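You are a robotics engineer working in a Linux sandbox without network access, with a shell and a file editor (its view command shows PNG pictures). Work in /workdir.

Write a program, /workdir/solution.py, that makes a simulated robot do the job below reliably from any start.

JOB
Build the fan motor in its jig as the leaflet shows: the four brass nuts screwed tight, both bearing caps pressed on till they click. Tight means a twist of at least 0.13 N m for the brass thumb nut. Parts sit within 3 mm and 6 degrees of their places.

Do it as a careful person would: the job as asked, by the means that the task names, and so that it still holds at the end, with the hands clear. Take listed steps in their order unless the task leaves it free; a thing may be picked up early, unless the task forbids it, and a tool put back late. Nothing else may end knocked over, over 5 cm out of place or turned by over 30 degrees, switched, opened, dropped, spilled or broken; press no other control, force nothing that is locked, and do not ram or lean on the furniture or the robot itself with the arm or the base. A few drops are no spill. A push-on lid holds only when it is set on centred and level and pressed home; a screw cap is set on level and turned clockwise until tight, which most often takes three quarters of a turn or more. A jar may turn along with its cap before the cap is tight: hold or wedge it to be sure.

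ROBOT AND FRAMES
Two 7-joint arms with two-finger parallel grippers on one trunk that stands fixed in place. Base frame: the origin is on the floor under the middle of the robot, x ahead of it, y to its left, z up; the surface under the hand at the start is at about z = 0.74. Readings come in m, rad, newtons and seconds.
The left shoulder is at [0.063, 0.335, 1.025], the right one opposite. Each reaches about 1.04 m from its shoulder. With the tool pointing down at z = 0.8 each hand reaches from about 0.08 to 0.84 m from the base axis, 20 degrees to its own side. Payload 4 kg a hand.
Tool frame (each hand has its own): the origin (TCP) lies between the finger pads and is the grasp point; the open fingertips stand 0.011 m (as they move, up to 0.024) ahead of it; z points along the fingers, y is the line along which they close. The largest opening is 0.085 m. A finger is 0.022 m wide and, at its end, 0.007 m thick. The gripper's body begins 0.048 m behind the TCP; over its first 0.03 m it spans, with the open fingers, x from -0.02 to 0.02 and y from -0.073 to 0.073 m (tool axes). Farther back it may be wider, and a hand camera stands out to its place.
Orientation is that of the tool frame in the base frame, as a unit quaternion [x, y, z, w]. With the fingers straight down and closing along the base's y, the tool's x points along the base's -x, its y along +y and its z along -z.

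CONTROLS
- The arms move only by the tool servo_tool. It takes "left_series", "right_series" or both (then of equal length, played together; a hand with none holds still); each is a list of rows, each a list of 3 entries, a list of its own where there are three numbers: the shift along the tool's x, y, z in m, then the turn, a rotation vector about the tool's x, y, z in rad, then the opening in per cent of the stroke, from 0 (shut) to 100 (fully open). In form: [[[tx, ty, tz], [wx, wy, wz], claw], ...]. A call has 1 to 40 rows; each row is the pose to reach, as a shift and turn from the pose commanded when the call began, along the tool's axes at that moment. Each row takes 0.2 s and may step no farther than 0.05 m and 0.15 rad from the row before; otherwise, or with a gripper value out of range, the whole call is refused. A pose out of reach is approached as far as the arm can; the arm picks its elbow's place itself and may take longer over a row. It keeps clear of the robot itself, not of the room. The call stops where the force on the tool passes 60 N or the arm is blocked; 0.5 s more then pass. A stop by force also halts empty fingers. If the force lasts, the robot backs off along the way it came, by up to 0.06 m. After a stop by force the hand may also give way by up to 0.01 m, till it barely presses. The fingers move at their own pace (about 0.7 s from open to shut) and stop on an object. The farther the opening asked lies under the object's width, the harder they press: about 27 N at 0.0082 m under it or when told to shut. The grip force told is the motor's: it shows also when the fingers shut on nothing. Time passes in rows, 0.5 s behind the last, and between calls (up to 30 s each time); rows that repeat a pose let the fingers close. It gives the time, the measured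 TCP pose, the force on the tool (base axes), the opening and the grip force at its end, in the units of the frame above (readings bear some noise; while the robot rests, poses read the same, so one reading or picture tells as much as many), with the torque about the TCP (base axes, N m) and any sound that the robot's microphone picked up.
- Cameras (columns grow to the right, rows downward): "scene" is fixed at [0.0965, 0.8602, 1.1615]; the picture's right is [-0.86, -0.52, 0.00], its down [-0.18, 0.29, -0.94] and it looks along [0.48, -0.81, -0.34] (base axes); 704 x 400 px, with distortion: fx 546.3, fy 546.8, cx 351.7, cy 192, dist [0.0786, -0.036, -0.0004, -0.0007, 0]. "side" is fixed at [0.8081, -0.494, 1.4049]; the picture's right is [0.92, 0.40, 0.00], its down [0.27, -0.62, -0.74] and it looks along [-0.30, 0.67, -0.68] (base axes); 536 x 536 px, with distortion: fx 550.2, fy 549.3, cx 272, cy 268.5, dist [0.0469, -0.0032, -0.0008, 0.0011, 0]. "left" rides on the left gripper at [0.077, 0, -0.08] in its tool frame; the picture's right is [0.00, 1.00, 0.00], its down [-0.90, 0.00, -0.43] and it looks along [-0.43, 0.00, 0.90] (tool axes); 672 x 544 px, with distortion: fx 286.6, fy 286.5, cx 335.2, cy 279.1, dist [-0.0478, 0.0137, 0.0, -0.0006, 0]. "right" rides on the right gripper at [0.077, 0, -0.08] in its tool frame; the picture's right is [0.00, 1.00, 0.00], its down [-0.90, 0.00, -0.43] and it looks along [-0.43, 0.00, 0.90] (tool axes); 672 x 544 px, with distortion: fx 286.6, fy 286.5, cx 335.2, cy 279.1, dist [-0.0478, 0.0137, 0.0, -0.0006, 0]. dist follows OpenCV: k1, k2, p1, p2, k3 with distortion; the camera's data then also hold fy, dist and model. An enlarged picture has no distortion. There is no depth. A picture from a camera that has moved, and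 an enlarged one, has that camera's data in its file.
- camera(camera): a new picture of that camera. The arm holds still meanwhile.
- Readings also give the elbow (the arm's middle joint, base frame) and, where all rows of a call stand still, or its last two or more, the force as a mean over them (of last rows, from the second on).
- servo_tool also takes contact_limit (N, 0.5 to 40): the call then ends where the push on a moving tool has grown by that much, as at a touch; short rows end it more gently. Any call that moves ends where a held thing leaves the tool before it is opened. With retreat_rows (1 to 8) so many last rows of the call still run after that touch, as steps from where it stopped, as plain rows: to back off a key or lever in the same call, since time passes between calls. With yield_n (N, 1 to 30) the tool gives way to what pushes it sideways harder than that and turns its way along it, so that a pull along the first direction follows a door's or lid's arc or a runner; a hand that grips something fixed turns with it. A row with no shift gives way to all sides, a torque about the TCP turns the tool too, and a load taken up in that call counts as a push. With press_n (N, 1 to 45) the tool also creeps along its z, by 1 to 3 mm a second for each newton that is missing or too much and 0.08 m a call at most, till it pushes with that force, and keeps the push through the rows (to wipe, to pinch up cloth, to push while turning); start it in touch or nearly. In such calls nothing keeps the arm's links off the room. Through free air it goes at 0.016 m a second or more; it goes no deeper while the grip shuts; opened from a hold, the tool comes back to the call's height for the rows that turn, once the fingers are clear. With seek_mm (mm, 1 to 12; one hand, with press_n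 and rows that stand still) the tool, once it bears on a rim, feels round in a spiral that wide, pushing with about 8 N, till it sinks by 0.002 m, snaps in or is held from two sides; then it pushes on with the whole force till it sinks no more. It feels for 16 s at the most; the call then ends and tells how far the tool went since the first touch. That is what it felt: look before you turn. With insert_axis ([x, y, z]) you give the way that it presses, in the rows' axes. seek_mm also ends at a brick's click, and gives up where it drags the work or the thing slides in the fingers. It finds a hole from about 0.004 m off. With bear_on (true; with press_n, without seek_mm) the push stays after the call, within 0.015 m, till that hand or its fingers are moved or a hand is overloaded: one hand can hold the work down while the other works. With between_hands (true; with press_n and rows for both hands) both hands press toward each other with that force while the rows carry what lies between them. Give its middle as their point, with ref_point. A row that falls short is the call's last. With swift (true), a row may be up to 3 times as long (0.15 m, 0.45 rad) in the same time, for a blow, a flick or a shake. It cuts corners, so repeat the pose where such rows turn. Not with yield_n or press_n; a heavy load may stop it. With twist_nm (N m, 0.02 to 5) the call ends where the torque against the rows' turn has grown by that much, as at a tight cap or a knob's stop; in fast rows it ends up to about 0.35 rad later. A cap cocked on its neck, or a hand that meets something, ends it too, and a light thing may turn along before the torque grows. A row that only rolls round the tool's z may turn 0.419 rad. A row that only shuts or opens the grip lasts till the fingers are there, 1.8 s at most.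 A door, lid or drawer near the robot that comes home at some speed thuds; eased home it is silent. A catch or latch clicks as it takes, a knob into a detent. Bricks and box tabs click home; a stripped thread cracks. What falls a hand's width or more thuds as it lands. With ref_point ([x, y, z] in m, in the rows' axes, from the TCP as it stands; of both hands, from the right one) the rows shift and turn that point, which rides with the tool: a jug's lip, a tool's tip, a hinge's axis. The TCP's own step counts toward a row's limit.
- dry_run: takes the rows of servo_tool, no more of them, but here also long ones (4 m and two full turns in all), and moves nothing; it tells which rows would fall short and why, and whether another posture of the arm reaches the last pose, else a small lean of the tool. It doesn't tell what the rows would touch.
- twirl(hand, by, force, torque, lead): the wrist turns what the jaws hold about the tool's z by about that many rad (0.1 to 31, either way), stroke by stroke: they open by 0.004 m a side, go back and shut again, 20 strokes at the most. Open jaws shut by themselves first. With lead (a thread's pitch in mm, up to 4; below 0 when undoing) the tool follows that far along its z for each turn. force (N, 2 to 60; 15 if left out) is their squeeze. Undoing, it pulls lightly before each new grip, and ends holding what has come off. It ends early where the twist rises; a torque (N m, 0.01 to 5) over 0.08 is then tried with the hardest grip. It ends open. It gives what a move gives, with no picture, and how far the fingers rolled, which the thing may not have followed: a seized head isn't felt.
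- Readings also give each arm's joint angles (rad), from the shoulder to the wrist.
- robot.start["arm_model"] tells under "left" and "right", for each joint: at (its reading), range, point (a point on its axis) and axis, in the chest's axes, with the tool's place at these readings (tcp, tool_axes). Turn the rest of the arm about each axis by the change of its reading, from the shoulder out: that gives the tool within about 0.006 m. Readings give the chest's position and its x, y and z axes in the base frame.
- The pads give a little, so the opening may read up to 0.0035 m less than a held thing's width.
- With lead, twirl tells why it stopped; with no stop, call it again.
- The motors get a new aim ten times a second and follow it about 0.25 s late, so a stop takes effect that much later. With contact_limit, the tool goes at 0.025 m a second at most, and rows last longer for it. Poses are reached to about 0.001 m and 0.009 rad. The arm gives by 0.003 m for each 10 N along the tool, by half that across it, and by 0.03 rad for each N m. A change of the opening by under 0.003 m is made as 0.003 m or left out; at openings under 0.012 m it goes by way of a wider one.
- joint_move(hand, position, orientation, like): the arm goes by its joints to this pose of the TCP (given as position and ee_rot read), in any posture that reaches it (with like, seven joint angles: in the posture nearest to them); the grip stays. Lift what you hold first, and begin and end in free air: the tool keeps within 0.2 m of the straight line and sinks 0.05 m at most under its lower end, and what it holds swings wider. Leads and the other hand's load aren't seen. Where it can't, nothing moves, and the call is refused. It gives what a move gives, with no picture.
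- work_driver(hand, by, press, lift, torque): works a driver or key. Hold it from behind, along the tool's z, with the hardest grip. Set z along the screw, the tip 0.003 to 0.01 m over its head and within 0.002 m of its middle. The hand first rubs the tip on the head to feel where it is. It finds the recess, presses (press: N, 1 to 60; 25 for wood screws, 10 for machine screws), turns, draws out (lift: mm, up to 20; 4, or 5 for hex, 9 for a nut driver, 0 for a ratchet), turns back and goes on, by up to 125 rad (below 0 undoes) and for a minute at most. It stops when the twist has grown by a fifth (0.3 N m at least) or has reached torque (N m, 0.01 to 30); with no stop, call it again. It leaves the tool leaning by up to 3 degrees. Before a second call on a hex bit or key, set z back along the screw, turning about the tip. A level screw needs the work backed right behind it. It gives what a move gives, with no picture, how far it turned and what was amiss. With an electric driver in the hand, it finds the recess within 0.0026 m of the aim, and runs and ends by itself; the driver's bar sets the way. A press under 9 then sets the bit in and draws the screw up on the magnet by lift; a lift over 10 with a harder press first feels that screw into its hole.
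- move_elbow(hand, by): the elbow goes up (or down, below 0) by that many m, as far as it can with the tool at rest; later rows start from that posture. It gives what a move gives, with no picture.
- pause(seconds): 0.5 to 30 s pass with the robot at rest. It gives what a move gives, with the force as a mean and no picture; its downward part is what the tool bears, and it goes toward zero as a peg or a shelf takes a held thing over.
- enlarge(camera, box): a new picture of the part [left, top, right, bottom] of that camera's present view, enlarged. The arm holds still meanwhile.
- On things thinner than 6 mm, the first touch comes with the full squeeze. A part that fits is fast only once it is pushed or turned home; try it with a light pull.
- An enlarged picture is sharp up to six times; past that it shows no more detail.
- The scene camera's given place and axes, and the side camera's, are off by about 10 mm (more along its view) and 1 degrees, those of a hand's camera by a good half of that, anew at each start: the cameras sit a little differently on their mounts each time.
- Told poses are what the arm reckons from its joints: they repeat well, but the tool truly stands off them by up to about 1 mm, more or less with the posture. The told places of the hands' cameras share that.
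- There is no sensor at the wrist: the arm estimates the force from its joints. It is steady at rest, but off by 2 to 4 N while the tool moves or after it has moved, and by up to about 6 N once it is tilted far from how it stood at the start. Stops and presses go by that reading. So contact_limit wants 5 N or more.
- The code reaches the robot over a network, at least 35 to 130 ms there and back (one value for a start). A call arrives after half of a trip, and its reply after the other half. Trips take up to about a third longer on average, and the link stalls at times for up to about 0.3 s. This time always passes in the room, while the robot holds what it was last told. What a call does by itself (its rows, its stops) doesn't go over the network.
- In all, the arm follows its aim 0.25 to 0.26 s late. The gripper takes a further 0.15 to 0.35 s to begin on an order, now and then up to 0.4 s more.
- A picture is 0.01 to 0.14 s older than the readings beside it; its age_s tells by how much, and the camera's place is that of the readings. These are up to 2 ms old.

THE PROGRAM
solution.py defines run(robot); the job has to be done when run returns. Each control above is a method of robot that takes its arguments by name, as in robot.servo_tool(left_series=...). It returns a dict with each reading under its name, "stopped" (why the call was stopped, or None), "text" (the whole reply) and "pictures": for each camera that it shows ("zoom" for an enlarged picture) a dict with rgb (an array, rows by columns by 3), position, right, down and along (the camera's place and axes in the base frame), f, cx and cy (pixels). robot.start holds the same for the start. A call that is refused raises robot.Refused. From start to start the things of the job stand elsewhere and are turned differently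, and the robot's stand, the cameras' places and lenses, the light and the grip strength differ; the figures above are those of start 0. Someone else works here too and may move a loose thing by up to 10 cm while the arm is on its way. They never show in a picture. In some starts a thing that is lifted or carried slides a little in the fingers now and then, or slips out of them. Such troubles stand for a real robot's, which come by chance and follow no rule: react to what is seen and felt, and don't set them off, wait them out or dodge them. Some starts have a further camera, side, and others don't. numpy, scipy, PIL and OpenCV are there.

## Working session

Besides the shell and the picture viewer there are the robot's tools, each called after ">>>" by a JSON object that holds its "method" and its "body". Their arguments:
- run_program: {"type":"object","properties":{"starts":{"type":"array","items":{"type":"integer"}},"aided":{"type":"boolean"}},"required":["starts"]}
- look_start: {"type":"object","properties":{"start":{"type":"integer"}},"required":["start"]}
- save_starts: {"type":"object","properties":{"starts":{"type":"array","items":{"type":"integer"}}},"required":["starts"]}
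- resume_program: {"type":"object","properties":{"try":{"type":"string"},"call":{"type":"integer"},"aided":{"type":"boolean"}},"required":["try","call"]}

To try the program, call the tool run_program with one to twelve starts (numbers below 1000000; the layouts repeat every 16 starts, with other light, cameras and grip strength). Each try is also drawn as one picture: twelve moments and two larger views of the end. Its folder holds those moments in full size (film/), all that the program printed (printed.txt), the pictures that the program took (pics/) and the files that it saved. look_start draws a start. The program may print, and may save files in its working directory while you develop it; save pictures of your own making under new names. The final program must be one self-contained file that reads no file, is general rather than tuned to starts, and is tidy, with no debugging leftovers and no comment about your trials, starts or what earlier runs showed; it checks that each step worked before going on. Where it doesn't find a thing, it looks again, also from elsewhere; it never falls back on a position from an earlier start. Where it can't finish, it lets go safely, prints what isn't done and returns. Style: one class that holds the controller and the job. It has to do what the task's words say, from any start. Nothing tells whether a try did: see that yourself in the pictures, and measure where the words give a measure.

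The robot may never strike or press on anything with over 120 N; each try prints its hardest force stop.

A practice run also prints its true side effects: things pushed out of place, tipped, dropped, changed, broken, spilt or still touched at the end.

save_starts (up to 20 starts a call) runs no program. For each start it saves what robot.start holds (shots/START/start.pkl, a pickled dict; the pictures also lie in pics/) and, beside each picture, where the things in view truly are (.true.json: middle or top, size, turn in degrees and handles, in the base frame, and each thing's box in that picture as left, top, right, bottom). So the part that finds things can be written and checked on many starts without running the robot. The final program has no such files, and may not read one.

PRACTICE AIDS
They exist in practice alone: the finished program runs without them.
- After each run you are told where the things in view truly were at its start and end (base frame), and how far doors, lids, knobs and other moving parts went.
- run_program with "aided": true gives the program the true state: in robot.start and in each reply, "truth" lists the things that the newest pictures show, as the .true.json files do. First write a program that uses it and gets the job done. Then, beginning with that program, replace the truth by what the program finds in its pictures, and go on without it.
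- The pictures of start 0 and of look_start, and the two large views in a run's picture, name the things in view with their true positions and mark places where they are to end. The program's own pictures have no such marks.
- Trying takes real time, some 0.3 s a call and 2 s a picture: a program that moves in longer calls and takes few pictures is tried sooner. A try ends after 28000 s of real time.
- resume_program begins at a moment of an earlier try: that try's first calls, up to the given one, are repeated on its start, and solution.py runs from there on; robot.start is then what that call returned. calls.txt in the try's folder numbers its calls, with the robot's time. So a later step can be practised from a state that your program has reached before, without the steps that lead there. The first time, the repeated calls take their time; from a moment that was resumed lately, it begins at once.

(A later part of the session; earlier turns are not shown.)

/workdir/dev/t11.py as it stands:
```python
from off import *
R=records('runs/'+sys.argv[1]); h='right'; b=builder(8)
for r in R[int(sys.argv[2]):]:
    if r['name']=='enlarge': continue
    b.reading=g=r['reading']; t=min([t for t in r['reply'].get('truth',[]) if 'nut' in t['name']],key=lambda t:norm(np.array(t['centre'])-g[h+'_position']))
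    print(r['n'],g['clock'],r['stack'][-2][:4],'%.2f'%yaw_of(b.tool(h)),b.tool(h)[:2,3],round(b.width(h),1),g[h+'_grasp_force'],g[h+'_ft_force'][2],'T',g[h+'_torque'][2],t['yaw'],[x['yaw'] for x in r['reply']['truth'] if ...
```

```bash
cd /workdir; grep rolled runs/014_start8/log.txt | grep -v "   >"; python3 dev/t11.py 014_start8 4 | sed -n '1p;33,$p' | grep -v " play .* $"
```

```text
572#42 0.05 ingers rolled: 0.681 strokes: 2 stopped: the twist at the wrist rose to the torque asked for
585#45 0.05 ingers rolled: 0.035 strokes: 2 stopped: the twist at the wrist rose to the torque asked for
598#48 0.08 ingers rolled: 0.035 strokes: 2 stopped: the twist at the wrist rose to the torque asked for
612#51 0.1 ingers rolled: 0.035 strokes: 2 stopped: the twist at the wrist rose to the torque asked for
626#54 0.13 ingers rolled: 0.297 strokes: 2 stopped: the twist at the wrist rose to the torque asked for
640#57 0.15 ingers rolled: 0.035 strokes: 2 stopped: the twist at the wrist rose to the torque asked for
653#60 0.17 ingers rolled: 0.035 strokes: 2 stopped: the twist at the wrist rose to the torque asked for
666#63 0.2 ingers rolled: 0.035 strokes: 2 stopped: the twist at the wrist rose to the torque asked for
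682#66 0.23 ingers rolled: 0.646 strokes: 2 stopped: the twist at the wrist rose to the torque asked for
692#69 0.26 ingers rolled: 0.995 strokes: 1
702#72 0.3 ingers rolled: 0.995 strokes: 1
711#75 0.4 ingers rolled: 0.995 strokes: 1
5 463.1 play 0.80 [558.6 -41.2] 17.5 31.2 0.4 T 0.11 86.0 [-90.0] 0.831  stopped in row 9 (right hand): the force on the tool changed
39 555.4 set_ -1.78 [558.8 -41.6] 24.8 0.0 0.5 T 0.14 139.0 [-90.0] 0.826  
42 572.2 run 1.48 [558.4 -42.5] 26.4 0.1 -0.7 T -0.02 96.0 [-90.0] 0.826  the twist at the wrist rose to the torque asked for
45 585.3 run 1.49 [558.5 -40.8] 26.4 0.1 0.0 T 0.12 97.0 [-90.0] 0.826  the twist at the wrist rose to the torque asked for
48 598.3 run 1.39 [558.7 -40.6] 26.4 0.1 0.2 T 0.13 92.0 [-90.0] 0.826  the twist at the wrist rose to the torque asked for
51 611.8 run 1.31 [558.3 -41.6] 27.1 0.0 0.0 T 0.04 89.0 [-90.0] 0.826  the twist at the wrist rose to the torque asked for
54 625.9 run 1.14 [558.4 -41.2] 27.1 0.0 -0.8 T 0.07 81.0 [-90.0] 0.826  the twist at the wrist rose to the torque asked for
57 639.7 run 1.47 [558.3 -40.4] 27.1 0.0 0.4 T 0.07 70.0 [-90.0] 0.826  the twist at the wrist rose to the torque asked for
60 652.7 run 1.41 [558.3 -42.1] 26.4 0.0 0.0 T 0.02 67.0 [-90.0] 0.826  the twist at the wrist rose to the torque asked for
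63 666.3 run 1.33 [559.  -41.6] 26.4 0.2 -0.1 T 0.14 64.0 [-91.0] 0.826  the twist at the wrist rose to the torque asked for
66 681.6 run 0.70 [560.6 -41.6] 27.1 0.1 0.2 T -0.01 60.0 [-92.0] 0.826  the twist at the wrist rose to the torque asked for
69 691.9 run 0.53 [560.9 -42.1] 26.4 0.0 -1.1 T 0.04 59.0 [-92.0] 0.826  
72 701.8 run 0.52 [560.9 -41.4] 26.4 0.0 -0.3 T -0.01 58.0 [-92.0] 0.826  
75 711.1 run 0.52 [559.4 -41.7] 27.6 0.1 0.5 T 0.14 57.0 [-92.0] 0.826  
76 713.7 run 0.52 [559.5 -41.7] 27.6 0.1 0.3 T 0.14 57.0 [-92.0] 0.826  
77 716.2 run 0.52 [559.5 -41.7] 27.6 0.1 0.3 T 0.14 57.0 [-92.0] 0.826  
78 718.8 run 0.52 [559.5 -41.7] 27.6 0.0 0.4 T 0.14 57.0 [-92.0] 0.826  
79 721.3 run 0.52 [559.5 -41.7] 27.6 0.0 0.5 T 0.13 57.0 [-92.0] 0.826  
80 723.9 run 0.52 [559.5 -41.7] 27.6 0.0 0.5 T 0.14 57.0 [-92.0] 0.826  
81 726.4 run 0.52 [559.5 -41.7] 27.6 0.1 0.5 T 0.13 57.0 [-92.0] 0.826  
```

```bash
cd /workdir && ls . src dev runs 2>/dev/null | head -120 && wc -l src/*.py
```

```text
.:
__pycache__
dev
pics
runs
shots
solution.py
src
start0

dev:
a.png
b.png
build.sh
cal0.py
e0.npy
ed.py
geo0.py
hooks.py
lay.py
layouts.py
leaf.png
leafL.png
leafR.png
lg.sh
lib0.py
m_left0.png
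m_left1.png
m_right0.png
m_right1.png
mont.py
off.py
p1.py
p2.py
p3.py
pn.py
res.py
t1.py
t10.py
t11.py
t2.py
t3.py
t4.py
t5.py
t6.py
t7.py
t8.py
t9.py
tr.py

runs:
002_start0
003_start0
004_start0
005_start0
006_start0
006_start14
006_start7
007_start0
007_start1
007_start10
008_start10
009_start10
009_start8
010_start10
010_start15
010_start8
011_start8
012_start8
013_start8
014_start8

src:
00_head.py
10_motion.py
20_vision.py
30_setup.py
40_find.py
50_plan.py
60_handle.py
  197 src/00_head.py
  114 src/10_motion.py
  208 src/20_vision.py
  166 src/30_setup.py
   99 src/40_find.py
  103 src/50_plan.py
  109 src/60_handle.py
  996 total
```

```bash
cd /workdir && cat src/00_head.py src/10_motion.py
```

```text
"""Builds the fan motor in its jig, step by step as the leaflet shows.

The hand cameras are calibrated on the jig. Every part is then located by fitting an edge
model to enlarged pictures: on the bench, in the fingers, and once more in its place.
Lengths are in millimetres and poses are 4 x 4 matrices in the base frame. A part's own
frame has its origin in the middle of its foot, with z along its axis.
"""
from types import SimpleNamespace as Record

import cv2
import numpy as np
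from numpy.linalg import inv, norm
from scipy import ndimage
from scipy.optimize import least_squares
from scipy.spatial.transform import Rotation

HANDS = {"left": 1, "right": -1}
UP = np.array([0.0, 0.0, 1.0])
QUARTER = np.pi / 2
CORNERS = np.array([[1, 1], [-1, -1], [-1, 1], [1, -1]])


def ring(bore, radius, top, bevel=0.4, floors=(0.3, 0.3)):
    return [(bore, floors[0]), (bore, top - 0.5), (bore + 0.4, top), (radius - bevel, top),
            (radius, top - bevel - 0.1), (radius, floors[1])]


# Each shape as seen from above: its (radius, height) corners from the axis outward.
PROFILES = {
    "jig": [(7, 0), (7, 16)],
    "studded bell": [(5, 0), (5, 4), *ring(8.2, 15.9, 13, floors=(4, 4)), (32.8, 4), (32.8, 30)],
    "front bell": [(5, 20), (5, 24), *ring(8.2, 15.9, 33, floors=(24, 24))],
    "stator": [(22.45, 10), (22.45, 26)],
    "rotor": [(0, 118), (2.7, 118), (4, 116.7), (4, 56), (19.55, 56), (19.55, 54), (21.85, 54),
              (21.85, 38)],
    "bearing": ring(4.25, 8, 17, 1.0, (0.3, 1)),
    "felt ring": ring(8.25, 12.9, 8),
    "blue cap": ring(4.93, 15.5, 10, floors=(8.2, 0.3)),
    "black cap": ring(4.93, 15.5, 10, floors=(8.2, 0.3)),
    "spacer": ring(4.22, 7, 10),
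    "thrust ring": ring(4.22, 9, 7),
    "slinger": ring(4.22, 8, 9),
    "nut": [(2.8, 0), (2.8, 10), (9.25, 10), (9.25, 0)],
}
SQUARE = ("studded bell", "stator", "front bell")
HALF_SIDE = 38.0
STUDS = 29.0 * CORNERS
JIG_HALF = np.array([62.5, 67.5])
JIG_SCREWS = np.c_[CORNERS * [51.0, 56.0], np.full(4, 16.7)]

# How each part shows from above: the height and radii of its plainest circles, and the
# ranges of hue, saturation and brightness (against the mat's) between them.
ANY_HUE = (-180, 180)
LOOKS = {
    "studded bell": (30, (32.8,), ANY_HUE, (0, 0.3), (0.7, 9)),
    "front bell": (24, (22.5, 27.5), ANY_HUE, (0, 0.3), (0.7, 9)),
    "stator": (31, (23, 32), (5, 35), (0.5, 1), (0.4, 9)),
    "rotor": (55, (19.55, 21.85), ANY_HUE, (0, 0.3), (0.7, 9)),
    "bearing": (16.5, (4.4, 7.9), (15, 65), (0.2, 1), (0.5, 9)),
    "felt ring": (8, (8.4, 12.8), ANY_HUE, (0, 0.4), (1.0, 9)),
    "blue cap": (10, (5.1, 15.4), (-165, -110), (0.2, 1), (0.5, 9)),
    "black cap": (10, (5.1, 15.4), ANY_HUE, (0, 0.3), (0, 1.15)),
    "spacer": (10, (4.4, 6.9), ANY_HUE, (0, 0.3), (1.0, 9)),
    "thrust ring": (7, (4.4, 8.9), (-20, 14), (0.3, 1), (0.6, 9)),
    "slinger": (9, (4.4, 7.9), (42, 65), (0.3, 1), (0.9, 9)),
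    "nut": (10, (2.8, 9.0), (32, 70), (0.1, 1), (0.6, 9)),
}
LARGE = SQUARE + ("rotor",)
MAT_TINT = np.array([0.76, 1.0, 0.85])

# How each part is taken: its width between the pads and the fingertips' height over its foot.
GRIPS = {
    "studded bell": (76, 14), "stator": (76, 10), "front bell": (76, 5), "rotor": (8, 80),
    "bearing": (16, 10), "felt ring": (25.8, 1.5), "blue cap": (31, 2.5), "black cap": (31, 2.5),
    "spacer": (14, 2), "thrust ring": (18, 1.5), "slinger": (16, 1.5), "nut": (18.5, 2.5),
}

# The leaflet's steps: the part, the shape that it is lined up with, its place in the jig, and
# the height of its foot where it first meets the motor.
STEPS = [Record(kind=kind, guide=guide, place=np.array(place, float), entry=entry)
         for kind, guide, place, entry in [
             ("studded bell", "jig", (0, 0, 16), 27),
             ("bearing", "studded bell", (0, 0, 20), 29),
             ("felt ring", "studded bell", (0, 0, 29), 37),
             ("blue cap", "studded bell", (0, 0, 29), 37),
             ("stator", "studded bell", (0, 0, 36), 86),
             ("rotor", "stator", (0, 0, 8), 39),
             ("spacer", "rotor", (0, 0, 64), 126),
             ("thrust ring", "rotor", (0, 0, 74), 126),
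             ("front bell", "stator", (0, 0, 62), 106),
             *[("nut", "front bell", (*stud, 86), 96) for stud in STUDS],
             ("bearing", "rotor", (0, 0, 86), 126),
             ("felt ring", "front bell", (0, 0, 95), 103),
             ("black cap", "rotor", (0, 0, 95), 118),
             ("slinger", "rotor", (0, 0, 105), 126)]]

BENCH = 740.0       # the bench top, roughly; it is measured at the jig
UPPER_ARM, FOREARM = 420.8, 314.5
WRIST = 309.5       # from the TCP back to the wrist's centre
REACH = 724.0       # from the shoulder to the wrist, with the elbow still a little bent
TWIST = 2.45        # how far the hand may be turned from the arm's own direction


def frame(position=(0, 0, 0), turn=(0, 0, 0)):
    pose = np.eye(4)
    pose[:3, :3] = Rotation.from_rotvec(turn).as_matrix()
    pose[:3, 3] = position
    return pose


def upright(position, yaw=0.0):
    return frame(position, yaw * UP)


def tool_frame(position, heading, lean=0.0):
    """Fingers down, the camera toward `heading`, the fingers leaning that way by `lean`."""
    return upright(position, heading) @ frame(turn=(0, -lean, 0)) @ np.diag([1.0, -1, -1, 1])


def shifted(pose, shift):
    return frame(shift) @ pose


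def at_height(pose, z):
    return shifted(pose, (z - pose[2, 3]) * UP)


def apply(pose, points):
    return np.asarray(points, float) @ pose[:3, :3].T + pose[:3, 3]


def yaw_of(pose):
    return np.arctan2(pose[1, 0], pose[0, 0])


def tilt_of(pose):
    return np.arccos(np.clip(pose[2, 2], -1, 1))


def wrap(angle, period=2 * np.pi):
    return (angle + period / 2) % period - period / 2


def unit(vectors):
    return vectors / (norm(vectors, axis=-1, keepdims=True) + 1e-12)


def sample(image, pixels):
    """The image's values at sub-pixel places, zero outside it."""
    flat = pixels.reshape(-1, pixels.shape[-2], 2).astype(np.float32)
    values = cv2.remap(image, flat, None, cv2.INTER_LINEAR)
    return values.reshape(pixels.shape[:-1] + image.shape[2:])


def arc(radius, z, centre=(0, 0), start=0.0, span=2 * np.pi):
    """Edge samples along a level arc: rows of position and direction."""
    count = int(np.clip(radius * 6, 24, 72) * span / (2 * np.pi)) + 1
    a = start + (np.arange(count) + 0.5) * span / count
    return np.c_[centre[0] + radius * np.cos(a), centre[1] + radius * np.sin(a), z + 0 * a,
                 -np.sin(a), np.cos(a), 0 * a]


def line(start, end, step=2.5):
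    start, end = np.array(start, float), np.array(end, float)
    count = int(norm(end - start) / step) + 1
    share = (np.arange(count)[:, None] + 0.5) / count
    return np.c_[start + share * (end - start), np.tile(unit(end - start), (count, 1))]


def repeated(edges, times):
    """The edges, repeated evenly round the z axis."""
    edges = np.vstack(edges).reshape(-1, 3)
    return [apply(frame(turn=2 * np.pi * k / times * UP), edges).reshape(-1, 6)
            for k in range(times)]


class FanMotorBuilder:
    def __init__(self, robot):
        self.robot = robot
        self.reading = start = robot.start
        chest = np.eye(4)
        chest[:3, :3] = np.array(start["chest axes"]).T
        chest[:3, 3] = 1e3 * np.array(start["chest position"])
        self.arms = {}
        for hand in HANDS:
            model = start["arm_model"][hand]
            tool, lens = self.tool(hand), start["pictures"][hand]
            self.arms[hand] = Record(
                shoulder=apply(chest, 1e3 * np.r_[model["point"][0][:2], model["point"][1][2]]),
                roll_sense=np.sign(model["axis"][6][2]), lens=lens,
                mount=inv(tool) @ self.camera_pose(lens), correction=np.eye(4),
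                bias=np.zeros(3), aim=tool, opening=85.0, jig=None, mat=None)
        self.jig = None
        self.scenery = np.zeros((0, 3))
        self.loose, self.motor, self.held = [], [], None
        self.bench = BENCH

    # ------------------------------------------------------------------ motion

    def command(self, control, **arguments):
        self.reading = getattr(self.robot, control)(**arguments)
        return self.reading

    def tool(self, hand):
        return frame(1e3 * np.array(self.reading[f"{hand}_position"]),
                     Rotation.from_quat(self.reading[f"{hand}_ee_rot"]).as_rotvec())

    def width(self, hand):
        return 1e3 * self.reading[f"{hand}_grip_width"]

    def bearing_from_shoulder(self, hand, point):
        offset = point[:2] - self.arms[hand].shoulder[:2]
        return np.arctan2(offset[1], offset[0])

    def twist(self, hand, pose):
        return wrap(yaw_of(pose) - self.bearing_from_shoulder(hand, pose[:3, 3]))

    def stretch(self, hand, pose):
        return norm(apply(pose, (0, 0, -WRIST)) - self.arms[hand].shoulder)

    def bend(self, hand, pose):
        """How far the wrist is bent down, with the elbow on top; near zero it would flip over."""
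        wrist = apply(pose, (0, 0, -WRIST)) - self.arms[hand].shoulder
        cosine = (wrist @ wrist + FOREARM ** 2 - UPPER_ARM ** 2) / (2 * FOREARM * norm(wrist))
        forearm = np.arcsin(unit(wrist)[2]) - np.arccos(np.clip(cosine, -1, 1))
        return forearm + QUARTER - np.arctan2(pose[:3, 2] @ unit(wrist * [1, 1, 0]), -pose[2, 2])

    def reaches(self, hand, pose):
        return (275 < self.stretch(hand, pose) < REACH and abs(self.twist(hand, pose)) < TWIST
                and 0.2 < self.bend(hand, pose) < 1.95)

    def swing(self, hand, start, goal):
        """The turn about the vertical from start to goal that stays in the wrist's range."""
        rolled = self.arms[hand].roll_sense * self.reading[f"{hand}_joint angles"][6]
        now = rolled + wrap(self.twist(hand, start) - rolled)
        return (self.twist(hand, goal) - now + self.bearing_from_shoulder(hand, goal[:3, 3])
                - self.bearing_from_shoulder(hand, start[:3, 3]))

    @staticmethod
    def blend(start, goal, share, swing=0.0):
        rest = Rotation.from_matrix((inv(start) @ frame(turn=-swing * UP) @ goal)[:3, :3])
        pose = frame(turn=share * swing * UP) @ start @ frame(turn=share * rest.as_rotvec())
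        pose[:3, 3] = start[:3, 3] + share * (goal[:3, 3] - start[:3, 3])
        return pose

    def pace(self, path, step):
        """Poses one row apart along a path of poses, easing in and out."""
        cost = [max(norm(b[:3, 3] - a[:3, 3]) / step,
                    Rotation.from_matrix(a[:3, :3].T @ b[:3, :3]).magnitude() / 0.145, 1e-6)
                for a, b in zip(path, path[1:])]
        along = np.r_[0, np.cumsum(cost)]
        shares = [1.0] * int(np.ceil(along[-1]))
        if step > 15 and along[-1] > 0.4:
            shares = [0.5] + shares[1:] + [0.5, 0.15]
        marks = np.interp(np.cumsum(shares) / sum(shares) * along[-1], along, range(len(path)))
        legs = np.minimum(marks.astype(int), len(path) - 2)
        return [self.blend(path[i], path[i + 1], mark - i) for i, mark in zip(legs, marks)]

    def play(self, tracks, **options):
        """Sends each hand through its list of poses, one row a pose."""
        length = max(map(len, tracks.values()))
        size = int(np.ceil(length / np.ceil(length / 36)))
        for first in range(0, length, size):
            series = {}
            for hand, poses in tracks.items():
                arm = self.arms[hand]
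                origin, previous, rows = inv(arm.aim), np.array([0, 0, 0, 1.0]), []
                for index in range(first, min(first + size, length)):
                    arm.aim = poses[min(index, len(poses) - 1)]
                    step = origin @ arm.aim
                    q = Rotation.from_matrix(step[:3, :3]).as_quat()
                    previous = q = q if q @ previous >= 0 else -q
                    turn = unit(q[:3]) * 2 * np.arctan2(norm(q[:3]), q[3])
                    rows.append([(step[:3, 3] / 1e3).tolist(), turn.tolist(),
                                 min(100.0, arm.opening / 0.85)])
                series[f"{hand}_series"] = rows
            self.command("servo_tool", **series, **options)
            for hand in tracks:
                self.follow(hand)
            if self.reading["stopped"]:
                break
        return self.reading

    def follow(self, hand):
        """Keeps track of the commanded pose, round which the measured one wanders a little."""
        arm, tool, stop = self.arms[hand], self.tool(hand), self.reading["stopped"]
        gap = inv(arm.aim) @ tool
        shift, turn = gap[:3, 3], Rotation.from_matrix(gap[:3, :3]).as_rotvec()
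        if stop and "row's line" in stop and norm((tool - arm.aim)[:2, 3]) < 3 and norm(turn) < 0.03:
            arm.aim = shifted(arm.aim, (tool - arm.aim)[2, 3] * UP)
        elif stop:
            arm.aim = tool
        else:
            arm.aim = arm.aim @ frame(np.where(abs(shift) > 1.5, 1, 0.3) * shift,
                                      np.where(abs(turn) > 0.02, 1, 0.2) * turn)

    def move(self, hand, *path, step=40.0, hold=0, **options):
        poses = self.pace([self.arms[hand].aim, *path], step)
        return self.play({hand: poses + poses[-1:] * hold}, **options)

    def sweep(self, hand, goal):
        """Close poses on the straight way from where the hand is to the goal."""
        start = self.arms[hand].aim
        swing = self.swing(hand, start, goal)
        count = int(max(norm(goal[:2, 3] - start[:2, 3]) / 8, abs(swing) / 0.08)) + 2
        return [self.blend(start, goal, share, swing) for share in np.linspace(0, 1, count)]

    def set_grip(self, hand, opening):
        self.arms[hand].opening = opening = min(opening, 85.0)
        self.command("servo_tool", **{f"{hand}_series": [[[0, 0, 0], [0, 0, 0], opening / 0.85]]})
```

```bash
cd /workdir && cat src/20_vision.py src/30_setup.py
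```

```text
    # ------------------------------------------------------------------ pictures

    @staticmethod
    def camera_pose(picture):
        axes = np.array([picture["right"], picture["down"], picture["along"]]).T
        return frame(1e3 * np.array(picture["position"]), Rotation.from_matrix(axes).as_rotvec())

    def enlarge(self, hand, box):
        reply = self.robot.enlarge(camera=hand, box=[int(round(edge)) for edge in box])
        return self.make_view(hand, reply["pictures"]["zoom"])

    def make_view(self, hand, picture):
        arm = self.arms[hand]
        told = shifted(self.camera_pose(picture), -arm.bias)
        rgb = np.asarray(picture["rgb"], np.float32)
        return Record(hand=hand, rgb=rgb, told=told, pose=told @ arm.correction,
                      tool=told @ inv(arm.mount), read=self.tool(hand), width=self.width(hand),
                      f=picture["f"], centre=np.array([picture["cx"], picture["cy"]]),
                      slopes=self.slopes(rgb))

    def shoot(self, hand, points, margin):
        """An enlarged picture that just holds the points, with a margin round them."""
        arm = self.arms[hand]
        size = np.array(arm.lens["rgb"].shape[1::-1], float)
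        local = apply(inv(self.tool(hand) @ arm.mount @ arm.correction), np.atleast_2d(points))
        depth = np.maximum(local[:, 2:], 20)
        rays = np.vstack([local[:, :2] - margin, local[:, :2] + margin]) / np.vstack([depth] * 2)
        bend = 1 + arm.lens["dist"][0] * np.minimum((rays ** 2).sum(1, keepdims=True), 1)
        pixels = np.clip(arm.lens["f"] * rays * bend + [arm.lens["cx"], arm.lens["cy"]], 0, size)
        half = size / 2 * np.clip((np.ptp(pixels, axis=0) / size).max(), 1 / 6, 1)
        middle = np.clip((pixels.min(0) + pixels.max(0)) / 2, half, size - half)
        return self.enlarge(hand, np.r_[middle - half, middle + half])

    @staticmethod
    def project(view, points):
        local = (points - view.pose[:3, 3]) @ view.pose[:3, :3]
        return view.f * local[..., :2] / np.maximum(local[..., 2:], 1) + view.centre

    @staticmethod
    def on_plane(view, pixels, z):
        rays = (np.asarray(pixels, float) - view.centre) / view.f
        rays = np.concatenate([rays, np.ones_like(rays[..., :1])], -1) @ view.pose[:3, :3].T
        return view.pose[:3, 3] + rays * (z - view.pose[2, 3]) / np.minimum(rays[..., 2:], -0.2)

    @staticmethod
    def slopes(rgb):
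        smooth = cv2.GaussianBlur(rgb, (0, 0), 0.7)
        return cv2.Scharr(smooth, -1, 1, 0) / 32, cv2.Scharr(smooth, -1, 0, 1) / 32

    @staticmethod
    def edge_field(slopes):
        """Each pixel's edge direction as a doubled angle, weighted by a saturating contrast."""
        gx, gy = slopes
        xx, yy, xy = (gx * gx).sum(2), (gy * gy).sum(2), (gx * gy).sum(2)
        contrast = np.sqrt(xx + yy) + 1e-3
        return np.dstack([xx - yy, 2 * xy]) / (contrast * (contrast + 8))[..., None]

    # ------------------------------------------------------------------ edge models

    @staticmethod
    def surface(kind, points):
        """The height of a shape's upper surface over points of its own frame."""
        radii, heights = np.array(PROFILES[kind], float).T
        radius = np.hypot(points[..., 0], points[..., 1])
        round_part = kind not in SQUARE and kind != "jig"
        z = np.interp(radius, radii + 1e-6 * np.arange(len(radii)), heights, left=-np.inf,
                      right=-np.inf if round_part else heights[-1])
        if kind == "stator":
            z = z + 2 * np.sqrt(np.maximum(25 - (radius - 27.5) ** 2, 0))
        half = JIG_HALF if kind == "jig" else HALF_SIDE
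        return np.where((np.abs(points[..., :2]) <= half).all(-1), z, -np.inf)

    @staticmethod
    def outline(kind, eye):
        """All edges of a shape, with the flanks of its cylinders as seen from `eye`."""
        def turned(profile, centre=(0, 0)):
            found = [arc(radius, z, centre) for radius, z in profile if radius > 0]
            offset = eye[:2] - centre
            for (radius, top), (below, foot) in zip(profile, profile[1:]):
                if radius == below and top > foot and norm(offset) > 1.5 * radius:
                    for side in (-1, 1):
                        a = np.arctan2(*offset[::-1]) + side * np.arccos(radius / norm(offset))
                        xy = centre + radius * np.array([np.cos(a), np.sin(a)])
                        found.append(line([*xy, foot], [*xy, top], max(1.5, (top - foot) / 25)))
            return found

        profile = PROFILES[kind]
        edges, top = turned(profile), profile[-1][1]
        if kind == "jig":
            x, y = JIG_HALF
            edges += [arc(3.85, screw[2], screw[:2]) for screw in JIG_SCREWS] * 2
            edges += repeated([line((x, 8 - y, top), (x, y - 8, top), 4),
                               line((8 - x, y, top), (x - 8, y, top), 4)], 2)
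            edges += repeated([line((d, -16, 27), (d, 16, 27)) for d in (40.5, 50.5)], 4)
        elif kind in SQUARE:
            edges += repeated([line((HALF_SIDE, -32, top), (HALF_SIDE, 32, top), 2),
                               line((HALF_SIDE, 32, top), (32, HALF_SIDE, top), 2)], 4)
            if kind == "studded bell":
                for stud in STUDS:
                    edges += [arc(1.6, 80, stud)] + turned([(2.4, 70), (2.4, 33)], stud)[2:]
            else:
                edges += [arc(3, top, stud) for stud in STUDS] * 2
            if kind != "stator":
                floor = 4 if kind == "studded bell" else top
                edges += repeated([arc(r, floor, start=-0.17, span=0.34) for r in (22.5, 27.5)], 8)
        return np.vstack(edges)

    def visible_edges(self, view, kind, pose, screens=()):
        """The shape's edges that neither itself, the fingers nor the `screens` hide."""
        eye = view.pose[:3, 3]
        edges = self.outline(kind, apply(inv(pose), eye))
        points = apply(pose, edges[:, :3])
        pixels = self.project(view, points)
        seen = ((pixels > 3) & (pixels < np.array(view.rgb.shape[1::-1]) - 4)).all(1)
        rays = points[:, None] + unit(eye - points)[:, None] * np.geomspace(0.3, 60, 24)[:, None]
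        for other, place in [(kind, pose), *screens]:
            local = apply(inv(place), rays)
            seen &= ~((local[..., 2] > 0)
                      & (local[..., 2] < self.surface(other, local) - 0.02)).any(1)
        local, eye = apply(inv(view.tool), points), apply(inv(view.tool), eye)
        for x in (11.5, 0, -11.5):
            share = (eye[0] - x) / np.maximum(eye[0] - local[:, :1], 1e-3)
            _, y, z = (eye + share * (local - eye)).T
            seen &= ~((share[:, 0] < 1) & (z < self.fingertip(view.width) + 0.5)
                      & (abs(abs(y) - view.width / 2 - 8) < 8))
        return edges[seen]

    @staticmethod
    def fingertip(opening):
        """How far the fingertips stand ahead of the TCP; they swing on links."""
        return np.sqrt(57.0 ** 2 - (opening / 2 - 5) ** 2) - 32.6

    def edge_pixels(self, view, pose, edges):
        pixels = self.project(view, apply(pose, edges[:, :3]))
        along = unit(self.project(view, apply(pose, edges[:, :3] + 0.1 * edges[:, 3:])) - pixels)
        return pixels, np.c_[-along[:, 1], along[:, 0]]

    @staticmethod
    def scale(view, point):
        """Pixels per millimetre at a point."""
        return view.f / max((point - view.pose[:3, 3]) @ view.pose[:3, 2], 20)

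    def search(self, view, kind, guesses, span, screens=()):
        """The best match among the guessed poses, each shifted level by up to `span`."""
        scale = self.scale(view, guesses[0][:3, 3])
        step = max(span / 20, 1.2 / scale)
        field = cv2.GaussianBlur(self.edge_field(view.slopes), (0, 0), 0.5 * step * scale)
        ticks = step * np.arange(-int(span / step), int(span / step) + 1)
        shifts = np.stack(np.meshgrid(ticks, ticks, [0.0]), -1).reshape(-1, 1, 3)
        best, found = -np.inf, guesses[0]
        for guess in guesses:
            edges = self.visible_edges(view, kind, guess, screens)
            edges = edges[::len(edges) // 300 + 1]
            if len(edges) < 12:
                continue
            nx, ny = self.edge_pixels(view, guess, edges)[1].T
            met = sample(field, self.project(view, apply(guess, edges[:, :3]) + shifts))
            scores = (met[..., 0] * (nx * nx - ny * ny) + met[..., 1] * 2 * nx * ny).mean(1)
            if scores.max() > best:
                best, found = scores.max(), shifted(guess, shifts[scores.argmax(), 0])
        return found

    def match(self, view, pixels, normals, reach):
        """For each model edge: the offset to the picture's edge beside it, and a weight."""
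        ticks = np.arange(-2 * np.ceil(reach) - 1, 2 * np.ceil(reach) + 2) / 2
        places = pixels[:, None] + ticks[:, None] * normals[:, None]
        gx, gy = (sample(slope, places) for slope in view.slopes)
        nx, ny = normals[:, None, :1], normals[:, None, 1:]
        across, along = norm(gx * nx + gy * ny, axis=2), norm(gx * ny - gy * nx, axis=2)
        across = ndimage.gaussian_filter1d(across, 0.8, axis=1, mode="nearest")
        before, here, after = across[:, :-2], across[:, 1:-1], across[:, 2:]
        peak = (here >= before) & (here > after) & (here > 1.5) & (here > 1.5 * along[:, 1:-1])
        merit = peak * here / (here + 8)
        pick = np.arange(len(pixels)), (merit / (1 + (1.5 * ticks[1:-1] / reach) ** 2)).argmax(1)
        nudge = 0.25 * (after - before)[pick] / np.maximum((2 * here - before - after)[pick], 1e-6)
        return ticks[1:-1][pick[1]] + np.clip(nudge, -0.5, 0.5), merit[pick]

    def refine(self, views, kind, pose, slack, screens=()):
        """Fits the pose to the edges in the views; gives it with the share of edges found.

        `slack` says how far the pose may be off: in level place, height, tilt and yaw.
        """
        level, height, tilt, yaw = slack
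        round_part = kind not in SQUARE and kind != "jig"
        spread = np.array([level, level, height, tilt, tilt, 0 if round_part else yaw]) + 1e-7
        pivot = apply(pose, (0, 0, max(z for _, z in PROFILES[kind]) / 2))
        start, change, support = pose, np.zeros(6), 0.0
        for reach in (5, 3.5, 2.5, 2, 1.5, 1.5):
            matrix, vector, found = np.diag(spread ** -2), -change / spread ** 2, []
            for view in views:
                edges = self.visible_edges(view, kind, pose, screens)
                if len(edges) < 12:
                    return pose, 0.0
                pixels, normals = self.edge_pixels(view, pose, edges)
                offset, weight = self.match(view, pixels, normals, reach)
                found.append((weight > 0) & (abs(offset) < 1.2))
                points = apply(pose, edges[:, :3])
                motions = [*np.eye(3), *(np.cross(axis, points - pivot) for axis in np.eye(3))]
                slope = np.array([((self.project(view, points + 1e-3 * motion) - pixels)
                                   * normals).sum(1) * 1e3 for motion in motions])
                weight = 0.3 * weight / (1 + (2.5 * offset / reach) ** 2)
                matrix = matrix + (slope * weight) @ slope.T
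                vector = vector + (slope * weight) @ offset
            change = change + np.linalg.solve(matrix, vector)
            pose = frame(pivot + change[:3], change[3:]) @ frame(-pivot) @ start
            support = np.concatenate(found).mean()
        return pose, support

    # ------------------------------------------------------------------ jig and calibration

    def plan_view(self, view, z, cell):
        """The view redrawn on the level plane at height z, with each cell's place."""
        height, width = view.rgb.shape[:2]
        corners = self.on_plane(view, [[0, 0], [width, 0], [0, height], [width, height]], z)
        low = np.maximum(corners.min(0)[:2], view.pose[:2, 3] - 450)
        high = np.minimum(corners.max(0)[:2], view.pose[:2, 3] + 450)
        x, y = np.meshgrid(*(np.arange(a, b, cell) for a, b in zip(low, high)))
        places = np.dstack([x, y, np.full_like(x, z)])
        blur = max(0.4 * cell * self.scale(view, corners.mean(0)), 0.1)
        return sample(cv2.GaussianBlur(view.rgb, (0, 0), blur), self.project(view, places)), places

    @staticmethod
    def correlate(field, edges, cell):
        """How well level edges match a plan view's edge field, for each place of their origin."""
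        half = int(np.abs(edges[:, :2]).max() / cell) + 2
        columns, rows = np.rint(edges[:, :2] / cell).astype(int).T + half
        tx, ty = edges[:, 3], edges[:, 4]
        score = 0
        for channel, weights in enumerate((ty * ty - tx * tx, -2 * tx * ty)):
            kernel = np.zeros((2 * half + 1, 2 * half + 1), np.float32)
            np.add.at(kernel, (rows, columns), weights / len(edges))
            score = score + cv2.filter2D(field[..., channel], -1, kernel,
                                         borderType=cv2.BORDER_CONSTANT)
        return score

    @staticmethod
    def peaks(score, apart, count):
        cells = np.argwhere((score == ndimage.maximum_filter(score, apart)) & (score > 0))
        return [tuple(cell) for cell in cells[np.argsort(-score[tuple(cells.T)])[:count]]]

    def spot_jig(self, view, bench):
        """The jig's pose in a wide view, with the share of its edges found."""
        rgb, places = self.plan_view(view, bench + 16, 2.0)
        red, green, blue = np.moveaxis(rgb, 2, 0)
        brown = ((red > 1.12 * green) & (green < 1.7 * blue + 10)).astype(np.float32)
        mat = (green > 1.05 * red).astype(np.float32)
        score = (cv2.blur(brown, (55, 55)) - 0.5).clip(0) * cv2.blur(mat, (95, 95))
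        fits = [(None, 0.0)]
        for cell in self.peaks(score, 50, 3):
            guesses = [upright(self.on_plane(view, self.project(view, places[cell]), z + 16)
                               - 16 * UP, yaw)
                       for yaw in np.radians(np.arange(-90, 90, 3)) for z in (bench - 6, bench + 6)]
            pose = self.search(view, "jig", guesses, 30)
            fits.append(self.refine([view], "jig", pose, (10, 15, 0.01, 0.1)))
        return max(fits, key=lambda fit: fit[1])

    def reconcile(self, hand, views):
        """Takes out the small offset between the camera's told places and the tool's readings."""
        arm = self.arms[hand]
        axes = np.vstack([np.c_[view.read[:3, :3], np.eye(3)] for view in views])
        levers = np.concatenate([(view.told - view.read)[:3, 3] for view in views])
        fit = np.linalg.solve(axes.T @ axes + np.diag([0, 0, 0, 0.05, 0.05, 0.05]), axes.T @ levers)
        turns = Rotation.from_matrix([(inv(view.read) @ view.told)[:3, :3] for view in views])
        arm.mount, arm.bias = frame(fit[:3], turns.mean().as_rotvec()), arm.bias + fit[3:]
        for view in views:
            view.told = shifted(view.told, -fit[3:])
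        self.note("mount", hand, fit)  # DEV

    def calibrate(self, hand, views):
        """Finds how the hand's camera truly sits, from views of the jig at different angles."""
        self.reconcile(hand, views)
        arm, seen = self.arms[hand], []
        marks = np.vstack([JIG_SCREWS, (0, 0, 16)])
        for view in views:
            ray = unit(self.jig[:3, 3] - view.pose[:3, 3])
            guesses = [shifted(self.jig, depth * ray) @ frame(turn=yaw * UP)
                       for depth in range(-20, 21, 4) for yaw in (-0.025, 0, 0.025)]
            pose = self.search(view, "jig", guesses, 28)
            for _ in range(2):
                pose, support = self.refine([view], "jig", pose, (10, 10, 0.03, 0.05))
            if support > 0.6:
                seen.append((view, self.project(view, apply(pose, marks))))
        if len(seen) < 4:
            return False

        def misfit(x):
            jig = upright(x[6:9], x[9])
            errors = [x[:3] / 30, x[3:6] / 0.05]
            for view, pixels in seen:
                view.pose = view.told @ frame(x[:3], x[3:6])
                errors.append((self.project(view, apply(jig, marks)) - pixels).ravel())
            return np.concatenate(errors)

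        fit = least_squares(misfit, np.r_[np.zeros(6), self.jig[:3, 3], yaw_of(self.jig)],
                            x_scale="jac", loss="soft_l1")
        arm.correction, arm.jig = frame(fit.x[:3], fit.x[3:6]), upright(fit.x[6:9], fit.x[9])
        self.note("calib", hand, len(seen), fit.x[:3], 1e3 * fit.x[3:6], fit.x[6:9], 1e3 * fit.x[9], fit.fun.std())  # DEV
        return fit.fun.std() < 1.5

    def vantage(self, hand, point, heading, lean, height, slant):
        """A pose `height` over the point from which the camera sees it `slant` off the vertical.

        Where that is out of reach, the nearest pose toward the shoulder.
        """
        pose = tool_frame(point + height * UP, heading, lean)
        eye = (pose @ self.arms[hand].mount)[:3, 3] - point
        wanted = eye[2] * np.tan(slant) * np.array([np.cos(heading), np.sin(heading)])
        pose = self.within_reach(hand, shifted(pose, np.r_[wanted - eye[:2], 0]))
        if lean > -0.3 and (self.bend(hand, pose) < 0.35 or self.stretch(hand, pose) < 300):
            return self.vantage(hand, point, heading, lean - 0.05, height, slant + 0.04)
        return pose

    def within_reach(self, hand, pose):
        inward = unit((self.arms[hand].shoulder - apply(pose, (0, 0, -WRIST))) * [1, 1, 0])
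        for _ in range(150):
            if self.stretch(hand, pose) < REACH:
                break
            pose = shifted(pose, 3 * inward)
        return pose

    def rest_pose(self, hand):
        side = HANDS[hand]
        return tool_frame((490, side * 520, self.bench + 280), side * 0.4)

    def move_both(self, goals):
        self.play({hand: self.pace(self.sweep(hand, goal), 45) + [goal]
                   for hand, goal in goals.items()})

    def find_jig(self):
        for x, y in ((560, 200), (680, 200), (440, 200), (560, 350)):
            self.move_both({hand: tool_frame((x, side * y, self.bench + 300), 0, 0.3)
                            for hand, side in HANDS.items()})
            fits = [self.spot_jig(self.enlarge(hand, (0, 0, 672, 544)), self.bench)
                    for hand in HANDS]
            pose, support = max(fits, key=lambda fit: fit[1])
            if support > 0.7:
                self.jig = upright(pose[:3, 3], yaw_of(pose))
                return
        raise RuntimeError("the jig was not found")

    def calibrate_hands(self):
        angles = ((0, 0.7, -0.5), (-0.7, 0.3, 0.05), (-1.6, 0, 0.1), (0, 0, 0.3), (1.6, 0, 0.35),
                  (0.7, 0.35, -0.3))
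        for hand, other in (("left", "right"), ("right", "left")):
            middle, views = self.jig[:3, 3] + 16 * UP, []
            outward = self.bearing_from_shoulder(hand, middle)
            for height in (165, 190):
                for twist, lean, slant in angles:
                    goal = self.vantage(hand, middle, outward + twist, lean, height, slant)
                    if not views:
                        self.move_both({other: self.rest_pose(other)})
                    self.move(hand, *self.sweep(hand, goal), hold=1)
                    views.append(self.shoot(hand, apply(self.jig, JIG_SCREWS), 20))
                if self.calibrate(hand, views):
                    break
            else:
                raise RuntimeError(f"the {hand} camera could not be calibrated")
            self.jig = self.arms[hand].jig
        self.bench = np.mean([arm.jig[2, 3] for arm in self.arms.values()])
        self.motor = [Record(kind="jig", pose=self.jig)]

    def scan(self, shift=(0, 0)):
        """Enlarged pictures of the bench all round the jig, taken by both hands."""
        views = []
        for ahead in (-130, 130):
            goals = {}
            for hand, side in HANDS.items():
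                spot = np.r_[self.jig[:2, 3] + shift + (ahead, side * 200), self.bench]
                goals[hand] = self.vantage(hand, spot, 0, 0.35, 300, 0.1)
            self.move_both(goals)
            views += [self.enlarge(hand, (left, 100, left + 300, 343))
                      for hand in HANDS for left in (60, 312)]
        return views
```

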